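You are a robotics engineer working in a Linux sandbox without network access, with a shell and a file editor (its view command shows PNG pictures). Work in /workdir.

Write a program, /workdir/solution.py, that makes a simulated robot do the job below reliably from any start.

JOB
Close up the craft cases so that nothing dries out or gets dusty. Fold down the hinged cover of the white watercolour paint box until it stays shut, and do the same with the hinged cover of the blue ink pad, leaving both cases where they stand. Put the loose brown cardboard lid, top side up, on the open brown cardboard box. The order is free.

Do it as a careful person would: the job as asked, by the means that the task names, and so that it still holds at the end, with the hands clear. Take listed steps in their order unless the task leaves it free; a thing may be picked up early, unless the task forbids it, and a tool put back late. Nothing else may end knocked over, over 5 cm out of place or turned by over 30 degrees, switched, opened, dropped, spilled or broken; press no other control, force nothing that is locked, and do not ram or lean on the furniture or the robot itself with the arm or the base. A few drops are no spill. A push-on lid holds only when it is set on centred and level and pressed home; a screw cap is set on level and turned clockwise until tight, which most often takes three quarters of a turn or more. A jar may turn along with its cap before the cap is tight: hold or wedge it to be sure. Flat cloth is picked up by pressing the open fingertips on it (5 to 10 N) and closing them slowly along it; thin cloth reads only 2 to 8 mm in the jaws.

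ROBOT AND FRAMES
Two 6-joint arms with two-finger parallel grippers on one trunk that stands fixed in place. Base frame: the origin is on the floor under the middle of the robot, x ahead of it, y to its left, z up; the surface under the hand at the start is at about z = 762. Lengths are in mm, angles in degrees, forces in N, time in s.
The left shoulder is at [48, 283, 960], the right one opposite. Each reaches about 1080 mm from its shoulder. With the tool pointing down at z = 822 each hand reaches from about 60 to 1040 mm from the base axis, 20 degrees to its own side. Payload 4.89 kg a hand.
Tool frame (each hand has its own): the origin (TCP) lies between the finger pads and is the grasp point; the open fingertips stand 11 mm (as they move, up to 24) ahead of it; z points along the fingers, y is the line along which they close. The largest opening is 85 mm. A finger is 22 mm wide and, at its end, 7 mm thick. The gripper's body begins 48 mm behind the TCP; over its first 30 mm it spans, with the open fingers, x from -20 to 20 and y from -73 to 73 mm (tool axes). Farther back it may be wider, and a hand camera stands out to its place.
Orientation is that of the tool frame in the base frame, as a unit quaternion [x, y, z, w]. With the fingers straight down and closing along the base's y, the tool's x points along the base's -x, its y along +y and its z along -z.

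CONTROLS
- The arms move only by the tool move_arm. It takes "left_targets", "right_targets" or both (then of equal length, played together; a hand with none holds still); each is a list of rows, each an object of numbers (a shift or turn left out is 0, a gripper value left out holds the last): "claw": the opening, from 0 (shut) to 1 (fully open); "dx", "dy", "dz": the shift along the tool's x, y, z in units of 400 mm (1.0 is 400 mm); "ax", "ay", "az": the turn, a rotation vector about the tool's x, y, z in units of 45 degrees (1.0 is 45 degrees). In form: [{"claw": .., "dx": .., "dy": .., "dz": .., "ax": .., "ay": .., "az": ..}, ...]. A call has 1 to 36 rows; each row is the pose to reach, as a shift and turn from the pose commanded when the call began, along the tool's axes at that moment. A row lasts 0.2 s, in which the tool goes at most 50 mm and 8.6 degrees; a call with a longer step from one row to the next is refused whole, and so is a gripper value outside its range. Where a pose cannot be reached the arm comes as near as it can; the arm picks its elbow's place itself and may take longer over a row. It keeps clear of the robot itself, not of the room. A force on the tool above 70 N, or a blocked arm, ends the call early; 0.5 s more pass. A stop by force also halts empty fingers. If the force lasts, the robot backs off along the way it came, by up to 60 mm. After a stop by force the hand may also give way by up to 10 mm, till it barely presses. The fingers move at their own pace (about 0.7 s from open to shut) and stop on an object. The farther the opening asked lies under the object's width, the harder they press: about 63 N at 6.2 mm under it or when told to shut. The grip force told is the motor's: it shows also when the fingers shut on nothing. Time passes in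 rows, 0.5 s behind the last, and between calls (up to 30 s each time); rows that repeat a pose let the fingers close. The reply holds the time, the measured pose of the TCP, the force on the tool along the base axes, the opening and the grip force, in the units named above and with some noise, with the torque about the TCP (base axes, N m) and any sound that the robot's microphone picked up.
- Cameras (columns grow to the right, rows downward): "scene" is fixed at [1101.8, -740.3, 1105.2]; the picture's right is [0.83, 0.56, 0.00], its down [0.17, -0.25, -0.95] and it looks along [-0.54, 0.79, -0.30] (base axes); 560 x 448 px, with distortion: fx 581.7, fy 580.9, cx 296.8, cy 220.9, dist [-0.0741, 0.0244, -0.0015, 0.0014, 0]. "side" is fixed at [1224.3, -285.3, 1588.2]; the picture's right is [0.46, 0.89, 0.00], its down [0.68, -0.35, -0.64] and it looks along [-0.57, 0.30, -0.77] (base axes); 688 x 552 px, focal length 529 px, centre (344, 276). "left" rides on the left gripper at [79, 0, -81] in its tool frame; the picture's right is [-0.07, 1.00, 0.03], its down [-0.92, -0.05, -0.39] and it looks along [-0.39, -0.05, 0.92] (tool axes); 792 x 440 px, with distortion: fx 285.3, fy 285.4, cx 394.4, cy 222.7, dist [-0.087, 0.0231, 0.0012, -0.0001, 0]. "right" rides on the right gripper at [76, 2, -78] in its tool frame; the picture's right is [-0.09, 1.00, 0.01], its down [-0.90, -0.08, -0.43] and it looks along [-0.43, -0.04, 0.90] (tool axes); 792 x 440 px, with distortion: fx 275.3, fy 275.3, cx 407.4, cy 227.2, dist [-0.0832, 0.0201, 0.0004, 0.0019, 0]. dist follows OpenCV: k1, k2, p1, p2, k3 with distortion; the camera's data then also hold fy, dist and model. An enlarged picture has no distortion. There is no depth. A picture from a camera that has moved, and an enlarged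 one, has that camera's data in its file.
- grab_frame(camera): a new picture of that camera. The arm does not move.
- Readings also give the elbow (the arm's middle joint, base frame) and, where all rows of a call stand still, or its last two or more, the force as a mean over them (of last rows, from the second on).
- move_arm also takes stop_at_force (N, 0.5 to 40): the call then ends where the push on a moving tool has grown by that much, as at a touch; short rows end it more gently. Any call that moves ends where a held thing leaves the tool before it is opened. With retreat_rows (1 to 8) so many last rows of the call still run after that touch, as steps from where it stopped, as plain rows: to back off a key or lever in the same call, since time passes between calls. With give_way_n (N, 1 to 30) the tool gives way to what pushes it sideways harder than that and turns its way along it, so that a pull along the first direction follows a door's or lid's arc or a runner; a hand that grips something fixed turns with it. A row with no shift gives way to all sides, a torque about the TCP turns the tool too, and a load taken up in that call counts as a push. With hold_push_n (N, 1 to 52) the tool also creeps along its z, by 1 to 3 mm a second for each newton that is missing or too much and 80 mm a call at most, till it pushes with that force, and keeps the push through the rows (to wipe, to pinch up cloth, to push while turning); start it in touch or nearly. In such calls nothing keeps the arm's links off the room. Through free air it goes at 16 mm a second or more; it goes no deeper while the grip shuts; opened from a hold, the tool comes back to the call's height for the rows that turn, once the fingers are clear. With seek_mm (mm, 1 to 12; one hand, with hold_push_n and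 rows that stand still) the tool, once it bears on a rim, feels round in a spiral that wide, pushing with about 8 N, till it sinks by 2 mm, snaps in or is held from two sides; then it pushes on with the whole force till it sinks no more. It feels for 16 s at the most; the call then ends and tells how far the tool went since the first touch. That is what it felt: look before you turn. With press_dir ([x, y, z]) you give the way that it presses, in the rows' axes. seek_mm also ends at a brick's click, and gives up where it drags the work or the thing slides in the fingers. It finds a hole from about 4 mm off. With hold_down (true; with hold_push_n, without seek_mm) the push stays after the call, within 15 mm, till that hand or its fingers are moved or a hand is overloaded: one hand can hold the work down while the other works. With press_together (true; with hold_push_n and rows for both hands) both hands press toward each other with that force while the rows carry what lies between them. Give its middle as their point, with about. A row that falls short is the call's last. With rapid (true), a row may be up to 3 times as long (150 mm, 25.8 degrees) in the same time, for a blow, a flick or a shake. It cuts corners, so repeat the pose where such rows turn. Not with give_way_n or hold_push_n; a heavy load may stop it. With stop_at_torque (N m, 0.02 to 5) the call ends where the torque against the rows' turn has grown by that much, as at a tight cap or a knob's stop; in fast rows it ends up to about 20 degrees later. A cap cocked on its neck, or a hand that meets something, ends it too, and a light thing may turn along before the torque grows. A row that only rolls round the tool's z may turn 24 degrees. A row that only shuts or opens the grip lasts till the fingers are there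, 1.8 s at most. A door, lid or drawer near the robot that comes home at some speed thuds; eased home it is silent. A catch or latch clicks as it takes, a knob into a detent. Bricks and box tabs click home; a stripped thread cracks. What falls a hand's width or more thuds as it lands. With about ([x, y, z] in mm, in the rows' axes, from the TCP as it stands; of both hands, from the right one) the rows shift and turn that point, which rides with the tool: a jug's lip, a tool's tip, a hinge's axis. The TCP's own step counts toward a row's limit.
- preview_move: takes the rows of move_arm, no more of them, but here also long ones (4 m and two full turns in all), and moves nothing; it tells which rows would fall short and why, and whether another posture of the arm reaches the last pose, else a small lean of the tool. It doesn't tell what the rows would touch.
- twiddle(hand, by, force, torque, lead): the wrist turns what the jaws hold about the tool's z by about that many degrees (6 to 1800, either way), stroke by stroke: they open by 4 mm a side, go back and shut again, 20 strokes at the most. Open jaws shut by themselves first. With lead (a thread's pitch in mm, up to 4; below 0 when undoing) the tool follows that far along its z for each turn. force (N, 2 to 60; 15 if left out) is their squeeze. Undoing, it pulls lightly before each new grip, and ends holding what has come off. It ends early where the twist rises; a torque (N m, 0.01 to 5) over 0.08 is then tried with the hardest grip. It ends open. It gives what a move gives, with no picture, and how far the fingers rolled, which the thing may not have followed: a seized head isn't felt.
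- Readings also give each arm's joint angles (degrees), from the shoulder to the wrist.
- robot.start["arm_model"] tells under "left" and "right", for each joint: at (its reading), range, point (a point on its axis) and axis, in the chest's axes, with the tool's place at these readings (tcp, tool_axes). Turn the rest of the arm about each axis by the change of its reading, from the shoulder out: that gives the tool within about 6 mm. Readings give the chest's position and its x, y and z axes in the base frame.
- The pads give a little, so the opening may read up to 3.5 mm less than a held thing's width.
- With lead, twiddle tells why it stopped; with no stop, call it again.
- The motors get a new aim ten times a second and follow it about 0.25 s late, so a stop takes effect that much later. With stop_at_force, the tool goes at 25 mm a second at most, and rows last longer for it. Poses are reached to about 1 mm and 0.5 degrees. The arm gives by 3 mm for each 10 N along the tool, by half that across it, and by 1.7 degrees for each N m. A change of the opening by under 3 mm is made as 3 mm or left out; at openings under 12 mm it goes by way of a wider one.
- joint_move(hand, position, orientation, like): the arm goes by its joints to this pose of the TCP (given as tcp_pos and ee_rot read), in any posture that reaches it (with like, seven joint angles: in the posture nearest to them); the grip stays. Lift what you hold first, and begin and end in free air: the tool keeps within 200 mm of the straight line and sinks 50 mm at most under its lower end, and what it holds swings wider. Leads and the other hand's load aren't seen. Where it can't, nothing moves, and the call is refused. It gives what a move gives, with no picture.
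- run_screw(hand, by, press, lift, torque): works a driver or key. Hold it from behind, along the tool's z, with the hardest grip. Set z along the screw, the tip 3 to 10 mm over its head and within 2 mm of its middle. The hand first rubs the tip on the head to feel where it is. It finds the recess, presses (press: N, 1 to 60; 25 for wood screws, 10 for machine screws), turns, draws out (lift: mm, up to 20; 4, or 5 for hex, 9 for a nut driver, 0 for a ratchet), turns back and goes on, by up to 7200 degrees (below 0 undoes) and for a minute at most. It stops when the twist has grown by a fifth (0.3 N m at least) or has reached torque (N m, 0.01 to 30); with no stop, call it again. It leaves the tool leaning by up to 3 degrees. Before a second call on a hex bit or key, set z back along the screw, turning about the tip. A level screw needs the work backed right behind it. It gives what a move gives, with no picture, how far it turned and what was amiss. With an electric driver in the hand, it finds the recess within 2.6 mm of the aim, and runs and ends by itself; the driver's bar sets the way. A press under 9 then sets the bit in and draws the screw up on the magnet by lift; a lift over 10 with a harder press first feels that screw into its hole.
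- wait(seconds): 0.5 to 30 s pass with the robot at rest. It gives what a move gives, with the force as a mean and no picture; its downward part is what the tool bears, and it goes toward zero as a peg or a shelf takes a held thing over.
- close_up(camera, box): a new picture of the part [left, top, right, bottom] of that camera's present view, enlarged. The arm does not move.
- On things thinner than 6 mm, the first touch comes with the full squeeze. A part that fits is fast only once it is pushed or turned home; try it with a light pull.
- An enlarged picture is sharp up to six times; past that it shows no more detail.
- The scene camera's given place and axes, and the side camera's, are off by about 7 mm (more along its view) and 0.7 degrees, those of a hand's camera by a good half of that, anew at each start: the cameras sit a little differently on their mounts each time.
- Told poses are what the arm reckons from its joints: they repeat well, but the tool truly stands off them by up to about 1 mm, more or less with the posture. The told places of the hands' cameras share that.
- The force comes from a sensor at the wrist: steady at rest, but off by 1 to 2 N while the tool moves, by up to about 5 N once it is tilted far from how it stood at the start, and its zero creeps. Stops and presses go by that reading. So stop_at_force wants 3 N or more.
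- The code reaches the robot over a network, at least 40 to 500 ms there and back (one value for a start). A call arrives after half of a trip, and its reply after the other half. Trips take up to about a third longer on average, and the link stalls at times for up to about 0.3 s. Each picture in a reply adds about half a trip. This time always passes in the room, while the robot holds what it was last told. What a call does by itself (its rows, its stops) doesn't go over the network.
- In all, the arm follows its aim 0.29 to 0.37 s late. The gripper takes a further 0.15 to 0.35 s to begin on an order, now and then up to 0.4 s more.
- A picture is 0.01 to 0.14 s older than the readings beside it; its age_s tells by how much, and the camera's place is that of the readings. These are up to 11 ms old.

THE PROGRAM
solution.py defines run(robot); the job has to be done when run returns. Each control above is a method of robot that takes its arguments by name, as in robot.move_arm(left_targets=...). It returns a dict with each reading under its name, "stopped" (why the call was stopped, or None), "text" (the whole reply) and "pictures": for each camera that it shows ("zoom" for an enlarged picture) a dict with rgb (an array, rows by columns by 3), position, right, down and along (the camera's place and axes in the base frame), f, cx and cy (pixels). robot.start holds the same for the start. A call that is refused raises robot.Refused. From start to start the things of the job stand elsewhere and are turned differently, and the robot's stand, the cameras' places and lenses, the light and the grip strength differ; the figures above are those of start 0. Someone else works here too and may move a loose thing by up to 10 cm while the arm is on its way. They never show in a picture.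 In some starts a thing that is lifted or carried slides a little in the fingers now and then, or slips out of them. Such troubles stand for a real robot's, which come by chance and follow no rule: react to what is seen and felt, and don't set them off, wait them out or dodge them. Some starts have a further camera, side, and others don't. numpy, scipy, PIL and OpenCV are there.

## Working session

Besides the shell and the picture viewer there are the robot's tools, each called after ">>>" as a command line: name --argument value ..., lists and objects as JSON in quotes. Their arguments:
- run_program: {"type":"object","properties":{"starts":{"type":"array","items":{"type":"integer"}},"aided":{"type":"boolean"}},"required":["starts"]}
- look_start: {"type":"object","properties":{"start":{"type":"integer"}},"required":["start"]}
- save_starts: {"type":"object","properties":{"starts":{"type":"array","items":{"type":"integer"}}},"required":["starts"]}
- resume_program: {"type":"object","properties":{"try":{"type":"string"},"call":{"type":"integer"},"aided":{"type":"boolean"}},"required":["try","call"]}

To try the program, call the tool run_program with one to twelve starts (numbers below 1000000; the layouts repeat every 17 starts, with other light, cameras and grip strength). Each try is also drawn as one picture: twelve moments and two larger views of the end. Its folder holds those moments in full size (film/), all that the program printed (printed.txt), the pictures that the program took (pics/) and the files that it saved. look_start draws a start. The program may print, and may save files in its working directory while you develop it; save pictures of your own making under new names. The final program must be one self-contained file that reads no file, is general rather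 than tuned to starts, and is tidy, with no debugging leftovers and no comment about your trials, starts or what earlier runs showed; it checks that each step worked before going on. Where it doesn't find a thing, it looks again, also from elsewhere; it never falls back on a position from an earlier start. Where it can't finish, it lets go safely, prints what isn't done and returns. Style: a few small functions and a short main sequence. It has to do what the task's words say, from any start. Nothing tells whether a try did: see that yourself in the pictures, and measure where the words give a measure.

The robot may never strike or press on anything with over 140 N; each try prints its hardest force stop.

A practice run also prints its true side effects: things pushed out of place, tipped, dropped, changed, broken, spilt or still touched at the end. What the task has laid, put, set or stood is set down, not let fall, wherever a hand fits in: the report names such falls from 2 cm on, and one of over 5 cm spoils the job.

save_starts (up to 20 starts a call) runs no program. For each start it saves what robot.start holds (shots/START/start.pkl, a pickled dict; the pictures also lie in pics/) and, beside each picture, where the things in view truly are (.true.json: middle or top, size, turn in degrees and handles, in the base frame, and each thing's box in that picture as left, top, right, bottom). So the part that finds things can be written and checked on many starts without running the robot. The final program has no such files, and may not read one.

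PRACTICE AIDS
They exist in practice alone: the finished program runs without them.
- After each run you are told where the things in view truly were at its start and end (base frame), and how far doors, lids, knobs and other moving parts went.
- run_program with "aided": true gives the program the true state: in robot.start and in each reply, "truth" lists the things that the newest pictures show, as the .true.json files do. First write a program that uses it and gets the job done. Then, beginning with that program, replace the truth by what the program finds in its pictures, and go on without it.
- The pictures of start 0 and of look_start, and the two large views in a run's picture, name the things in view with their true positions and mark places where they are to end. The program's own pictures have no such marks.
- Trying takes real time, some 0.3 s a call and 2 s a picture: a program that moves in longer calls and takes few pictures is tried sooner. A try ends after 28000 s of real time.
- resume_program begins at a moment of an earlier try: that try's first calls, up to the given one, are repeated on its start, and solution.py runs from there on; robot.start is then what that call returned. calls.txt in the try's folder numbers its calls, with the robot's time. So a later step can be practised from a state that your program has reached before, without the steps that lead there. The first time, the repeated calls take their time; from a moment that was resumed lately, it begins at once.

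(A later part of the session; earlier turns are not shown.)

```bash
cd /workdir && cat final.py
```

```text
"""Shut the ink pad and the paint box, and put the cardboard lid on its box.

Lengths are in mm, angles in degrees. Poses are 4 x 4 frames; a hand's frame has its origin
at the TCP, z back along the fingers, y along their closing line and x away from the camera.
"""
from dataclasses import dataclass, replace
from itertools import product

import cv2
import numpy as np
from numpy.linalg import inv, norm
from scipy.spatial.transform import Rotation

TOOL_SIGNS = np.array([-1.0, 1.0, -1.0])
FULLY_OPEN = 85.0
ROUGH_TABLE = 762.0
MOUNT_SPREAD = np.array([3, 3, 3, 0.35, 0.35, 0.35])
MIN_SUPPORT = 0.5
TRIES = 8
LOOKOUTS = [[(680, -400), (680, -130), (660, 160), (660, 460)],
            [(780, -280), (560, -200), (760, 250), (540, 300), (600, 580), (600, -560)]]


class Setback(Exception):
    """A step did not go as planned; it can be tried again after a new look."""


class GiveUp(Exception):
    """A part of the job cannot be finished."""


# Geometry

def frame(x=0.0, y=0.0, z=0.0, yaw=0.0, pitch=0.0, roll=0.0):
    pose = np.eye(4)
    pose[:3, :3] = Rotation.from_euler('ZYX', [yaw, pitch, roll], degrees=True).as_matrix()
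    pose[:3, 3] = x, y, z
    return pose


def numbers(pose):
    """The arguments of frame() that give this pose."""
    return np.r_[pose[:3, 3], Rotation.from_matrix(pose[:3, :3]).as_euler('ZYX', degrees=True)]


def carry(pose, points):
    return points @ pose[:3, :3].T + pose[:3, 3]


def nearest_yaw(yaw, wanted):
    """The given yaw or its opposite, whichever is nearer to the wanted one."""
    return wanted + (yaw - wanted + 90) % 180 - 90


def cube_edges():
    """Points on the edges of the cube from -1 to 1, and the edges' directions there."""
    edges = [(np.roll([t, a, b], axis), np.eye(3)[axis])
             for axis, a, b, t in product(range(3), (-1, 1), (-1, 1), np.linspace(-0.9, 0.9, 20))
             if axis < 2 or abs(t) < 0.1]
    return map(np.array, zip(*edges))


EDGE_POINTS, EDGE_WAYS = cube_edges()


@dataclass
class Thing:
    """A block standing on (x, y, z). A case also has a cover, hinged along its +y side and open by that angle."""
    name: str
    colour: str
    usual_size: tuple
    hollow: bool = False
    hinged: bool = False
    cover: float = 0.0
    scale: float = 1.0
    x: float = 0.0
    y: float = 0.0
    z: float = ROUGH_TABLE
    yaw: float = 0.0
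    pitch: float = 0.0
    roll: float = 0.0

    @property
    def size(self):
        return self.scale * np.array(self.usual_size)

    @property
    def foot(self):
        return frame(self.x, self.y, self.z, self.yaw, self.pitch, self.roll)

    @property
    def top(self):
        return self.foot @ frame(z=self.size[2])

    def lip(self, angle):
        """The frame in the middle of the cover's free edge, on its outer face."""
        _, wide, high = self.size
        return self.top @ frame(y=wide / 2, roll=-angle) @ frame(y=-wide, z=high + 1)

    def put(self, foot):
        return replace(self, **dict(zip(('x', 'y', 'z', 'yaw', 'pitch', 'roll'), numbers(foot))))

    def blocks(self):
        """The middle frame and half sizes of each part."""
        tops = [self.top, self.lip(self.cover)] if self.hinged else [self.top]
        return [(top @ frame(z=-self.size[2] / 2), self.size / 2) for top in tops]

    def outline(self):
        blocks = self.blocks()
        return (np.vstack([carry(middle, EDGE_POINTS * half) for middle, half in blocks]),
                np.vstack([EDGE_WAYS @ middle[:3, :3].T for middle, _ in blocks]))


INK_PAD = Thing('ink pad', 'blue', (110, 71, 7.7), hinged=True)
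PAINT_BOX = Thing('paint box', 'white', (164, 66, 7.4), hinged=True)
BOX = Thing('cardboard box', 'brown', (100, 70, 40), hollow=True)
LID = Thing('cardboard lid', 'brown', (108, 78, 16))


# Seeing

class View:
    """A hand camera's picture. mount corrects the camera's told place; screens are blocks that hide things."""

    def __init__(self, picture, mount, screens):
        self.picture, self.mount, self.screens = picture, mount, screens
        self.axes = np.array([picture['right'], picture['down'], picture['along']])
        smooth = cv2.GaussianBlur(picture['rgb'].astype(np.float32) / 255, (0, 0), 0.7)
        self.lab = cv2.cvtColor(smooth, cv2.COLOR_RGB2Lab)

    def project(self, points):
        lens = self.picture
        local = carry(frame(*self.mount), (points - lens['position']) @ self.axes.T)
        x, y = np.moveaxis(local[..., :2] / np.maximum(local[..., 2:], 1), -1, 0)
        k1, k2, p1, p2, k3 = lens.get('dist', np.zeros(5))
        r2 = np.minimum(x * x + y * y, 9)
        gain = 1 + r2 * (k1 + r2 * (k2 + r2 * k3))
        u = x * gain + 2 * p1 * x * y + p2 * (r2 + 2 * x * x)
        v = y * gain + 2 * p2 * x * y + p1 * (r2 + 2 * y * y)
        return np.stack([lens['cx'] + lens['f'] * u, lens['cy'] + lens.get('fy', lens['f']) * v], -1)

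    def colours(self, pixels):
        return cv2.remap(self.lab, pixels.astype(np.float32), None, cv2.INTER_LINEAR, borderMode=cv2.BORDER_REPLICATE)

    def sees(self, points, blocks=(), depth=1):
        """Which points are in the picture with a free line of sight, out to depth times their distance."""
        pixels = self.project(points)
        seen = np.all((pixels > 3) & (pixels < np.array(self.lab.shape[1::-1]) - 4), -1)
        eye = self.picture['position'] - self.mount[:3] @ self.axes
        for middle, half in [*blocks, *self.screens]:
            start, ray = carry(inv(middle), eye), (points - eye) @ middle[:3, :3] + 1e-9
            a, b = (0.05 - half - start) / ray, (half - 0.05 - start) / ray
            seen &= np.minimum(a, b).max(-1) > np.minimum(np.maximum(a, b).min(-1), depth)
        return seen

    def edges(self, thing, reach):
        """For each usable outline point: its index, the best edge pixel within reach mm, the normal and the strength."""
        (points, ways), blocks, count = thing.outline(), thing.blocks(), len(EDGE_POINTS)
        usable = self.sees(points, blocks, np.inf) & thing.hinged
        usable[-count:] |= self.sees(points[-count:], blocks) & (EDGE_POINTS[:, 2] == 1)
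        index = np.flatnonzero(usable)
        reach = max(2.5, reach * self.picture['f'] / norm(points.mean(0) - self.picture['position']))
        pixels = self.project(points[index])
        if not len(index):
            return index, pixels, pixels, np.zeros(0)
        along = self.project(points[index] + ways[index]) - pixels
        along /= norm(along, axis=1, keepdims=True)
        normal = along[:, ::-1] * [1, -1]
        normal *= np.sign(np.sum(normal * (pixels - self.project(points.mean(0))), 1, keepdims=True))
        steps = np.arange(-reach - 1, reach + 1.1, 0.25)
        lines = pixels[:, None] + (steps[:, None] + 0.7) * normal[:, None]
        strips = np.array([self.colours(lines + k * along[:, None]) for k in range(-2, 3)]) * [0.7, 1, 1]
        slope = norm((strips[:, :, 6:] - strips[:, :, :-6]).mean(0), axis=2)
        crest = slope[:, 1:-1] >= np.maximum(slope[:, :-2], slope[:, 2:])
        peaks = crest * np.maximum(slope[:, 1:-1] - norm(strips[0] - strips[-1], axis=2)[:, 4:-4], 0)
        strength = peaks ** 2 / (peaks ** 2 + (G1 if thing.hinged else G0))
        rows, best = np.arange(len(index)), np.argmax(strength * np.exp(-(steps[4:-4] / reach) ** 2), 1)
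        return index, lines[rows, best + 4], normal, strength[rows, best]

G0, G1 = 6, 60

def fit(thing, views, calibrate=False, **spread):
    """Draw the outline onto the pictures' edges by changing the named values (and, to calibrate, the mount).

    Gives the fitted thing and, for each view, how well each outline point is supported (0 to 1).
    """
    def adopt(values):
        if calibrate:
            views[0].mount[:] = values[-6:] * MOUNT_SPREAD
        return replace(thing, **{key: getattr(thing, key) + spread[key] * v for key, v in zip(spread, values)})

    def misses(values):
        points = adopt(values).outline()[0]
        return [np.sum((view.project(points[index]) - pixels) * normal, 1)
                for view, (index, pixels, normal, _) in zip(views, found)]

    values = np.zeros(len(spread) + 6 * calibrate)
    unit = np.eye(len(values))
    for reach in (9, 8, 6, 4, 3, 2, 1.5):
        fitted = adopt(values)
        found = [view.edges(fitted, reach) for view in views]
        strength, miss = np.concatenate([edges[3] for edges in found]), np.concatenate(misses(values))
        slopes = np.array([np.concatenate(misses(values + 0.01 * nudge)) - miss for nudge in unit]) / 0.01
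        step = np.zeros(len(values))
        for width in np.geomspace(2 * reach, reach / 2, 6):
            weighted = slopes * strength / (1 + ((miss + step @ slopes) / width) ** 2) / 3
            step = -np.linalg.solve(weighted @ slopes.T + unit, weighted @ miss + values)
        values = values + step
    support = [edges[3] * (np.abs(miss) < 2) for edges, miss in zip(found, misses(values))]
    return adopt(values), support


def has_colour(lab, colour):
    light, red, yellow = np.moveaxis(lab, -1, 0)
    if colour == 'blue':
        return (yellow < -4) & (red > -0.1 * yellow - 3)
    if colour == 'white':
        return (np.hypot(red, yellow) < 24) & (light > 45)
    return (yellow > 2) & (yellow > 0.9 * red) & (red > -15)


def looks_like(thing, view):
    """Whether the top has the thing's colour and, for cardboard, is plain (lid) or shows an inside (box)."""
    grid = np.stack(np.meshgrid(np.linspace(-0.42, 0.42, 42), np.linspace(-0.4, 0.4, 30), 0), -1)[:, :, 0]
    points = carry(thing.top, grid * thing.size)
    lab, seen = view.colours(view.project(points)), view.sees(points)
    if seen.mean() < 0.8 or has_colour(lab, thing.colour)[seen].mean() < 0.2:
        return False
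    shade = np.log(lab[..., 0] + 15)
    patchy = np.abs(shade - cv2.GaussianBlur(shade, (0, 0), 3))[seen].mean() > 0.019
    return thing.hinged or patchy == thing.hollow


def rectangles(thing, view, centre, span):
    """The three likeliest places, within span of centre, of a rectangle with the size and colour of the thing's top."""
    cell, n = 2.0, int(span / 2) + 50
    grid = cell * np.stack(np.meshgrid(np.arange(-n, n + 1), np.arange(-n, n + 1), 0), -1)[:, :, 0]
    plane = grid + [centre[0], centre[1], thing.top[2, 3]]
    lab = view.colours(view.project(plane))
    coloured = np.float32(has_colour(lab, thing.colour) & view.sees(plane))
    half = np.round(thing.size[:2] / 2 / cell).astype(int)
    yaws, scores = np.arange(0.0, 180, 5), []
    for yaw in yaws:
        turn = cv2.getRotationMatrix2D((n, n), yaw, 1)
        turned = cv2.warpAffine(lab, turn, coloured.shape)
        slope = [norm(cv2.Sobel(turned, -1, 1 - k, k), axis=2) / 8 for k in (0, 1)]
        score = np.minimum(0.3 + 2.3 * cv2.blur(cv2.warpAffine(coloured, turn, coloured.shape), tuple(2 * half)), 1)
        for k, length in enumerate([(1, 2 * half[1]), (2 * half[0], 1)]):
            straight = np.maximum(slope[k] - 2 * slope[1 - k], 0)
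            side = cv2.blur(cv2.dilate(straight / (straight + 2), np.ones((3, 3))), length)
            side = np.maximum(side, 0.9 * cv2.dilate(side, np.ones((5, 5)))).clip(0)
            score *= (np.roll(side, half[k], 1 - k) * np.roll(side, -half[k], 1 - k)) ** 0.25
        scores.append(cv2.warpAffine(score, turn, coloured.shape, flags=cv2.WARP_INVERSE_MAP))
    best, best_yaw = np.max(scores, 0) * (norm(grid, axis=2) < span), yaws[np.argmax(scores, 0)]
    for _ in range(3):
        peak = np.unravel_index(best.argmax(), best.shape)
        yield best[peak], replace(thing, x=plane[peak][0], y=plane[peak][1], yaw=best_yaw[peak], pitch=0.0, roll=0.0)
        best[norm(plane - plane[peak], axis=2) < 35] = 0


def sight(thing, views, span=270, centre=None):
    """Roughly where the thing is, going by the picture that shows it best, or None."""
    places = [(score, place, view) for view in views for score, place in
              rectangles(thing, view, view.picture['position'] + [110, 0, 0] if centre is None else centre, span)]
    for score, place, view in sorted(places, key=lambda entry: -entry[0]):
        if score > 0.4 and looks_like(place, view):
            return place
    return None


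def recognise(place, views):
    """The best supported fit of a sighted thing to several close pictures, or None. It calibrates the camera too."""
    mount, calibrate = views[0].mount, not place.hollow
    best = -np.inf, None, mount.copy()
    spread = {'cover': 10} if place.hinged else {} if place.hollow else {'pitch': 8, 'roll': 8}
    for half_turn, cover in product((0, 180), (3, 55, 80, 100, 120)) if place.hinged else [(0, 0)]:
        guess = replace(place, yaw=place.yaw - half_turn, cover=cover)
        guess, _ = fit(guess, views, calibrate, x=15, y=15, z=20, yaw=5, scale=0.04)
        found, support = fit(guess, views, calibrate, x=5, y=5, z=5, yaw=3, scale=0.04, **spread)
        evidence = np.sum(np.concatenate(support) - MIN_SUPPORT)
        if evidence > best[0] and all(map(is_supported, support)) and abs(found.scale - 1) < 0.14:
            best = evidence, found, mount.copy()
    _, found, mount[:] = best
    return found


def is_supported(support):
    return np.sum(support) > MIN_SUPPORT * max(len(support), 20)


def confirm(thing, view, **spread):
    """The thing as a new picture shows it, provided that it is still about where it was."""
    found, [support] = fit(thing, [view], x=5, y=5, yaw=3, **spread)
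    if not is_supported(support) or norm(found.top[:3, 3] - thing.top[:3, 3]) > 12:
        raise Setback(f'the {thing.name} is not where it was expected')
    return found


# Moving

class Hand:
    def __init__(self, robot, side):
        self.robot, self.side, self.reply = robot, side, robot.start
        self.aim = self.pose
        self.mount = np.zeros(6)
        self.eye = carry(inv(self.pose), np.array(robot.start['pictures'][side]['position']))
        self.shoulder = np.add(robot.start['arm_model'][side]['point'][0], robot.start['chest position'])

    def read(self, name):
        return np.array(self.reply[f'{self.side}_{name}'], float)

    @property
    def pose(self):
        pose = frame(*self.read('tcp_pos'))
        pose[:3, :3] = Rotation.from_quat(self.read('ee_rot')).as_matrix() * TOOL_SIGNS
        return pose

    def row(self, pose, opening):
        change = inv(self.aim) @ pose
        shift = change[:3, 3] * TOOL_SIGNS / 400
        turn = Rotation.from_matrix(change[:3, :3]).as_rotvec(degrees=True) * TOOL_SIGNS / 45
        row = dict(zip(('dx', 'dy', 'dz', 'ax', 'ay', 'az'), map(float, [*shift, *turn])))
        return row if opening is None else {**row, 'claw': float(min(opening / FULLY_OPEN, 1))}

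    def move(self, *poses, step=40.0, opening=None, **options):
        """Go through the poses at step mm a row; false if the move was stopped."""
        path = [self.aim]
        for pose in poses:
            start, end = numbers(path[-1]), numbers(pose)
            count = max(norm((end - start)[:3]) / step, norm((end - start)[3:], 1) / min(step, 8))
            path += [frame(*between) for between in np.linspace(start, end, int(count) + 2)[1:]]
        for first in range(1, len(path), 36):
            part = path[first:first + 36]
            rows = [self.row(pose, opening) for pose in part]
            self.reply = self.robot.move_arm(**{f'{self.side}_targets': rows}, **options)
            if self.reply['stopped']:
                self.aim = self.pose
                return False
            # Rows count from the commanded pose, which is not told: keep the estimate of it near the readings.
            error = numbers(inv(part[-1]) @ self.pose)
            share = 0 if abs(self.read('contact_force')[2]) > 4 else 1 if norm(error) > 3 else 0.25
            self.aim = part[-1] @ frame(*(share * error))
        return True

    def ease(self, *poses, step=4.0, force=4.0):
        """Move slowly where nothing should resist."""
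        if not self.move(*poses, step=step, stop_at_force=force):
            raise Setback('the hand met resistance or lost its hold')

    def grip(self, opening):
        self.move(self.aim, opening=opening)

    def withdraw(self):
        """Back off along the fingers, then rise clear of everything on the table."""
        if self.aim[2, 3] < ROUGH_TABLE + 140:
            back = self.aim @ frame(z=50)
            self.move(back, step=12)
            self.move(frame(back[0, 3], back[1, 3], ROUGH_TABLE + 190, numbers(back)[3]))

    def park(self):
        self.withdraw()
        rest = frame(450, self.shoulder[1], 1020)
        if norm(self.aim - rest) > 10:
            self.move(rest, opening=FULLY_OPEN)

    def distance(self, x, y):
        return np.hypot(x - self.shoulder[0], y - self.shoulder[1])

    def bearing(self, x, y):
        return np.degrees(np.arctan2(y - self.shoulder[1], x - self.shoulder[0]))

    def leaned(self, pose, pivot, least=0):
        """The pose, leaned about pivot toward the robot until the wrist is within the arm's reach."""
        outward = frame(*pivot, self.bearing(*pivot[:2]))
        for angle in range(least, 50, 2):
            leaned = outward @ frame(pitch=-angle) @ inv(outward) @ pose
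            x, y, z = carry(leaned, np.array([0, 0, 242])) - self.shoulder
            if np.hypot(np.sqrt(max(x * x + y * y - 134 ** 2, 0)) - 100, z) < 803:
                break
        return leaned

    def look(self):
        picture = self.robot.grab_frame(camera=self.side)['pictures'][self.side]
        spread = self.read('opening') / 2
        tip = np.interp(spread, [0, 22, 42], [25, 22, 13])
        parts = [(0, -80, (24, 75, 34))]
        for side in (-1, 1):
            parts += [(side * (spread + 9), tip - 25, (14, 11, 25)), (side * (spread + 15), -50, (21, 25, 25))]
        return View(picture, self.mount, [(self.pose @ frame(y=y, z=-ahead), np.array(half)) for y, ahead, half in parts])

    def look_at(self, point, distance, turn, pitch):
        camera = frame(*point, self.bearing(*point[:2]) + turn, pitch - 15) @ frame(z=distance, pitch=15)
        self.move(self.leaned(camera @ frame(*-self.eye), point, 8 if turn else 0), opening=FULLY_OPEN)
        return self.look()


def nearest_hand(hands, *things):
    """The hand that reaches the things best; the other one gets out of its way."""
    chosen, other = sorted(hands, key=lambda hand: max(hand.distance(thing.x, thing.y) for thing in things))
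    other.park()
    return chosen


# Finding

def survey(hands, lookouts):
    views = []
    for x, y in lookouts:
        hand = min(hands, key=lambda hand: hand.distance(x, y))
        hand.move(frame(x, y, 1070, pitch=10), opening=FULLY_OPEN)
        views.append(hand.look())
    return views


def sightings(thing, views):
    """Where the thing seems to be in pictures from high above, best first."""
    matches = [recognise(thing, [view], view.picture['position'] + [110, 0, 0], 270) for view in views]
    return [found for _, found in sorted(filter(None, matches), key=lambda match: -match[0])]


def search(hands, thing):
    """Look the table over for the thing, from further places if need be."""
    for hand in hands:
        hand.park()
    for lookouts in LOOKOUTS:
        for found in sightings(replace(thing, z=ROUGH_TABLE), survey(hands, lookouts)):
            return found
    raise GiveUp(f'the {thing.name} was not found')


def measure(hand, thing):
    """The thing as three close pictures show it, or None. All but the hollow box also calibrate the camera."""
    point = thing.top[:3, 3] + [0, 0, 35 if thing.cover > 20 else 0]
    side = np.copysign(90, numbers(hand.aim)[3] - hand.bearing(thing.x, thing.y))
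    views = [hand.look_at(point, 310, side, 15)]
    rough = recognise(thing, views, point, 170, z=10)
    if not rough:
        return None
    point[:2] = rough[1].x, rough[1].y
    views += [hand.look_at(point, 200, 0, -18), hand.look_at(point, 190, -side, 15)]
    tilt = {'pitch': 8, 'roll': 8} if thing.name == LID.name else {}
    match = recognise(thing, views, point, 30, not thing.hollow, z=20, **tilt)
    return match and match[1]


def locate(hands, thing, *others):
    """The hand to use and the thing as it stands now."""
    for _ in range(3):
        hand = nearest_hand(hands, thing, *others)
        found = measure(hand, thing) or measure(hand, thing)
        if found:
            return hand, found
        thing = search(hands, thing)
    raise GiveUp(f'the {thing.name} could not be measured')


# The hinged covers

def bend_cover(hand, case):
    """Take the upright cover loosely between the fingers and turn it, so that the case is not shoved along."""
    half_turn = nearest_yaw(case.yaw, hand.bearing(case.x, case.y)) - case.yaw

    def fork(angle, back=0):
        return case.lip(angle) @ frame(z=-4.5, roll=106) @ frame(z=back - 7, yaw=half_turn)

    above = [hand.leaned(pose, pose[:3, 3]) for pose in (fork(case.cover, 80), fork(case.cover, 45))]
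    hand.move(*above, opening=45)
    case = confirm(case, hand.look(), cover=2)
    hand.ease(fork(case.cover), step=5)
    hand.grip(12.5)
    try:
        hand.ease(*[fork(angle) for angle in np.linspace(case.cover, 60, 9)], step=3, force=7)
    finally:
        hand.grip(25)
    hand.move(fork(60, 50), step=10)
    return replace(case, cover=60)


def fingertips_on(hand, case, angle, inset, lift=0):
    """The pose with both fingertips, 70 mm apart, at the height of the cover's lip and inset from it."""
    lip = case.lip(angle)[:3, 3]
    x, y, z = lip + inset * case.foot[:3, 1]
    return hand.leaned(frame(x, y, z + 17 + lift, nearest_yaw(case.yaw + 90, hand.bearing(case.x, case.y))), lip)


def lay_cover(hand, case):
    """Push the leaning cover down until it rests on its catch."""
    angles = np.linspace(case.cover + 15, 12, 7)
    hand.move(fingertips_on(hand, case, angles[0], 22, 30), opening=70)
    hand.ease(*[fingertips_on(hand, case, angle, 22, -angle / 6) for angle in angles], step=5, force=7)


def latch_cover(hand, case):
    """Press on the lip harder and harder until the catch clicks; the spread fingers cushion the snap."""
    hand.move(fingertips_on(hand, case, case.cover, 6, 30), opening=70)
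    case = confirm(case, hand.look())
    hand.move(fingertips_on(hand, case, case.cover, 6, 6), fingertips_on(hand, case, 0, 6, -3), step=3, stop_at_force=3)
    for force in (12, 24, 35, 43, 49, 54, 59, 61):
        if 'click' in str(hand.reply.get('heard')) or hand.pose[2, 3] < case.lip(0)[2, 3] + 5:
            break
        shift = (hand.read('contact_force') - [0, 0, force]) / [5, 5, 2.4]
        hand.move(frame(*shift) @ hand.aim, step=1.5)


def shut_case(hands, case):
    for attempt in range(TRIES + 1):
        hand, case = locate(hands, case)
        if case.cover < 1.7:
            return
        if attempt == TRIES:
            raise GiveUp('its cover does not stay shut')
        try:
            if case.cover > 20:
                lay_cover(hand, bend_cover(hand, case) if case.cover > 68 else case)
            else:
                latch_cover(hand, case)
        except Setback as setback:
            print(f'Looking again: {setback}.')
        hand.withdraw()


# The cardboard lid

def squeeze_lightly(hand, width):
    """Narrow the grip until the fingers just feel the lid; the gripper only takes changes of over 3 mm."""
    felt = False
    for opening in np.arange(width + 1.5, width - 3.6, -0.25):
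        hand.grip(opening + 3.2)
        hand.grip(opening)
        if felt:
            return
        felt = hand.read('finger_force') > 0.6
    raise Setback('the fingers did not feel the lid')


def pick_lid(hand, lid):
    """Take the lid by its long sides; gives its pose in the hand."""
    lid = lid.put(lid.foot @ frame(yaw=nearest_yaw(lid.yaw, hand.bearing(lid.x, lid.y)) - lid.yaw))
    hand.move(lid.top @ frame(z=60), opening=FULLY_OPEN)
    for height in (22, 1):
        lid = confirm(lid, hand.look())
        hand.ease(lid.top @ frame(z=height), force=3)
    x, y, z, yaw, _, _ = numbers(inv(hand.pose) @ confirm(lid, hand.look()).foot)
    if abs(y) > 4 or abs(yaw) > 6:
        raise Setback('the lid is not between the fingers')
    squeeze_lightly(hand, lid.size[1])
    return frame(x, 0, z)


def seat_lid(hand, lid, box, in_hand):
    """Hook one corner of the lid over the box, draw it snug, then level the lid and lower it."""
    corner = frame(-lid.size[0] / 2 + 3, lid.size[1] / 2 - 3)

    def held(tilt, out, height):
        return box.top @ corner @ frame(-out, out, height, 0, -5.5 * tilt, -7.5 * tilt) @ inv(corner) @ inv(in_hand)

    hand.move(held(1, 4, 5), step=8)
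    hand.ease(held(1, 4, -6), step=3, force=3)
    hand.ease(held(1, -3, -6), held(1, -2, -6), held(0, -2, -6), step=2, force=3)
    hand.move(held(0, -2, 2.5 - lid.size[2]), step=1.5, stop_at_force=3)


def fit_lid(hand, lid, box, free_spot):
    """Carry the lid low to the box and seat it; if that fails while it is held, set it down again."""
    in_hand = pick_lid(hand, lid)
    box = replace(box, yaw=nearest_yaw(box.yaw, hand.bearing(box.x, box.y) * 0.75 + numbers(hand.aim)[3] * 0.25))
    lifted = frame(z=max(box.top[2, 3] + 7 - lid.z, 20)) @ hand.aim
    if not (hand.move(lifted, step=10) and hand.move(box.top @ frame(x=35, z=7) @ inv(in_hand), step=25)):
        raise Setback('the lid slipped out of the fingers')
    try:
        view = hand.look()
        held = confirm(lid.put(hand.pose @ in_hand), view, z=3, pitch=8, roll=1)
        view.screens += held.blocks()
        seat_lid(hand, held, confirm(box, view), inv(hand.pose) @ held.foot)
    except Setback:
        if 'left the tool' not in str(hand.reply['stopped']):
            hand.move(frame(z=box.top[2, 3] + 15 - (hand.aim @ in_hand)[2, 3]) @ hand.aim, step=10)
            spot = frame(free_spot.x, free_spot.y, free_spot.z, nearest_yaw(free_spot.yaw, 0)) @ inv(in_hand)
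            hand.move(frame(z=box.size[2] + 7) @ spot, step=25)
            hand.move(spot, step=4, stop_at_force=3)
        raise


def cap_box(hands, lid, box):
    free_spot = lid
    for attempt in range(TRIES + 1):
        hand, lid = locate(hands, lid, box)
        x, y, z, _, pitch, roll = numbers(inv(box.top) @ lid.foot)
        level = np.hypot(pitch, roll) < 3
        if level and np.hypot(x, y) < 120 and -1.2 < z / lid.size[2] < -0.45:
            return
        if attempt == TRIES:
            raise GiveUp('the lid does not sit on the box')
        if level and lid.z < box.z + 15:
            free_spot = lid
            hand, box = locate([hand, *[other for other in hands if other is not hand]], box, lid)
        try:
            fit_lid(hand, lid, box, free_spot)
        except Setback as setback:
            print(f'Looking again: {setback}.')
        lid = replace(lid, x=hand.pose[0, 3], y=hand.pose[1, 3], z=box.z + 15)
        hand.grip(FULLY_OPEN)
        hand.withdraw()


def run(robot):
    hands = [Hand(robot, 'left'), Hand(robot, 'right')]
    views = survey(hands, LOOKOUTS[0])
    for task, things in ((shut_case, [INK_PAD]), (shut_case, [PAINT_BOX]), (cap_box, [LID, BOX])):
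        try:
            task(hands, *[(sightings(thing, views) or [search(hands, thing)])[0] for thing in things])
        except (GiveUp, robot.Refused) as reason:
            print(f'Not done: the {things[-1].name} is not closed ({reason}).')
    for hand in hands:
        hand.park()
```

```bash
cd /workdir && cat t5.py data.py debug.py mont.py truth.py; ls; ls runs | tail -60
```

```text
from final import *
from data import *
import time
np.set_printoptions(precision=1, suppress=True, linewidth=200)
class FH(Hand):
    def __init__(s,v,m):
        s.side=v['side']; s.mount=m; s.reply={s.side+'_tcp_pos':v['pos'],s.side+'_ee_rot':Rotation.from_matrix(v['rot']).as_quat(),s.side+'_opening':v['opening']}
        s.robot=s; s.v=v
    def grab_frame(s,camera): return {'pictures':{camera:s.v['cam']}}
def mk(v,m): return FH(v,m).look()
N={'ink pad':INK_PAD,'paint box':PAINT_BOX,'gift box lid':LID,'gift box':BOX}
def err(f,v,n):
    if f is None: return None
    t=v['truth'][n]; c=(f.foot@frame(y=1.5*f.hinged,z=0 if f.hinged else f.size[2]/2))[:3,3]
    return np.r_[c-[*t['centre'][:2],t['foot_top_z'][0] if f.hinged else t['centre'][2]],(f.yaw-t['yaw']+180)%360-180 if f.hinged else nearest_yaw(f.yaw,t['yaw'])-t['yaw'],f.size[0]-t['size'][0],f.cover-v['truth'][n+' lid']['now'] if f.hinged else np.hypot(f.pitch,f.roll)]
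if __name__=='__main__':
  for s in STARTS:
    D=load(s); W=D['views']; M={'left':np.zeros(6),'right':np.zeros(6)}
    S=[mk(v,M[v['side']]) for v in W[:4]]
    for n,T in N.items():
        if s in (8,11) and T.hinged: continue
        t0=time.time()
        g=sight(T,S)
        vs=[v for v in W if v['tag']==n+' cal']; m=M[vs[0]['side']]; V=[mk(v,m) for v in vs]
        tilt = {'pitch': 8, 'roll': 8} if T is LID else {}
        g2=sight(g or T,V[-1:] if T.hinged else V[:1],170,vs[0]['truth'][n]['centre']); f=g2 and recognise(g2,V)
        print(s,n[-7:],[x and int(norm(err(x,W[3],n)[[0,1]])) for x in (g,g2)],err(f,vs[0],n),round(time.time()-t0),end=' ')
        for v in W if f else []:
            if v['tag'] in (n+' over',) or (v['tag']=='over box' and T is BOX) or (v['tag']=='pregrasp' and T is LID):
                try:
                    view=mk(v,m)
                    if T is BOX:
                        h=confirm(lid.put(FH(v,m).pose@frame(z=-17)),view,z=3,pitch=8,roll=1); view.screens+=h.blocks(); print('held',err(h,v,'gift box lid')[[0,1,2,3,5]],end='')
                    print(err(confirm(f,view,cover=2),v,n)[[0,1,3]],end='')
                except Setback: print('SETBACK',end='')
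                break
        if T is LID: lid=f
        print()
import pickle, numpy as np
STARTS=[1,2,4,5,6,7,9,12,14,15,8,11]
def load(s):
    return pickle.load(open(f'/workdir/runs/{"008" if s in (8,11) else "011"}_start{s}/data.pkl','rb'))


# ---- debug hooks
import pickle, time as _time
np.set_printoptions(precision=1, suppress=True, linewidth=200)
_VIEWS = []
def log(*a): print(*a, file=open('log.txt', 'a'))
def _t(t): return None if t is None else f'{t.name[-7:]} ({t.x:.1f},{t.y:.1f},{t.z:.1f}) yaw {t.yaw:.1f} pr {t.pitch:.1f},{t.roll:.1f} sc {t.scale:.3f} cov {t.cover:.1f}'
_look, _move, _recognise, _confirm, _fit = Hand.look, Hand.move, recognise, confirm, fit
def _l(s):
    v = _look(s); v.n = len(_VIEWS)
    _VIEWS.append(dict(side=s.side, picture=v.picture, screens=list(v.screens), pose=s.pose, mount=s.mount.copy()))
    return v
def _m(s, *p, **k):
    ok = _move(s, *p, **k); r = s.reply
    log('   mv', s.side[0], r['time'], numbers(s.pose), 'err', numbers(inv(p[-1]) @ s.pose)[:3], 'F', s.read('contact_force'), 'o', k.get('opening') and round(float(k['opening']), 2), s.read('opening'), s.read('finger_force'), (r['stopped'] or '')[28:70], r.get('heard', ''), 'REACH' * ('out of reach' in r['text']))
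    return ok
_SUP = {}
def fit(thing, views, *a, **k):
    f, s = _fit(thing, views, *a, **k); _SUP[id(f)] = _SUP['last'] = (f, [round(float(np.sum(x) / max(len(x), 1)), 2) for x in s], [len(x) for x in s]); return f, s
def recognise(thing, views, centre, span, *a, **k):
    t0 = _time.process_time(); m = _recognise(thing, views, centre, span, *a, **k)
    _VIEWS[views[0].n].setdefault('calls', []).append(('recognise', dict(vars(thing)), [v.n for v in views], np.array(centre), span, a, k, m and dict(vars(m[1]))))
    log('REC', thing.name, [v.n for v in views], m and (round(float(m[0])), _t(m[1]), _SUP[id(m[1])][1]), views[0].mount if len(views) > 1 else '', round(_time.process_time() - t0, 1))
    return m
def confirm(thing, view, **k):
    _VIEWS[view.n].setdefault('calls', []).append(('confirm', dict(vars(thing)), k))
    try: return _confirm(thing, view, **k)
    finally: log('CONF', view.n, _t(_SUP['last'][0]), _SUP['last'][1:], 'd', numbers(inv(thing.top) @ _SUP['last'][0].top))
Hand.look, Hand.move = _l, _m
_run = run
def run(robot):
    try: _run(robot)
    finally: pickle.dump(_VIEWS, open('views.pkl', 'wb'))
import cv2,numpy as np
def mont(ims,cols,path,scale=1.0,labels=None):
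    ims=[cv2.resize(i,None,fx=scale,fy=scale,interpolation=cv2.INTER_AREA if scale<1 else cv2.INTER_CUBIC) for i in ims]
    h=max(i.shape[0] for i in ims); w=max(i.shape[1] for i in ims)
    rows=(len(ims)+cols-1)//cols
    M=np.zeros((rows*h,cols*w,3),np.uint8)
    for k,i in enumerate(ims):
        if i.ndim==2: i=np.dstack([i]*3)
        i=np.ascontiguousarray(i)
        if labels: cv2.putText(i,str(labels[k]),(4,16),0,0.55,(255,255,0),2)
        M[k//cols*h:k//cols*h+i.shape[0],k%cols*w:k%cols*w+i.shape[1]]=i
    cv2.imwrite(path,M[:,:,::-1])
import json,glob,pickle
def truth(s):
    T={}
    for f in sorted(glob.glob(f'/workdir/shots/{s}/pics/*.true.json')):
        for t in json.load(open(f))['things']: T[t['name']]=t
    return T
def start(s): return pickle.load(open(f'/workdir/shots/{s}/start.pkl','rb'))
aid.py
base.py
collect.py
data.py
debug.py
final.py
head.py
lib2.py
mont.py
pics
presstest.py
presstest2.py
runs
shots
solution.py
start0
t1.py
t2.py
t3.py
t4.py
t5.py
truth.py
v
vis.py
vt.py
002_start0
003_start0
004_start0
005_start0
005_start1
006_start0
006_start1
008_start11
008_start8
009_start11
010_start11
011_start1
011_start12
011_start14
011_start15
011_start2
011_start4
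011_start5
011_start6
011_start7
011_start9
012_start9
013_start5
014_start5
015_start5
016_start5
017_start5
018_start5
019_start5
```

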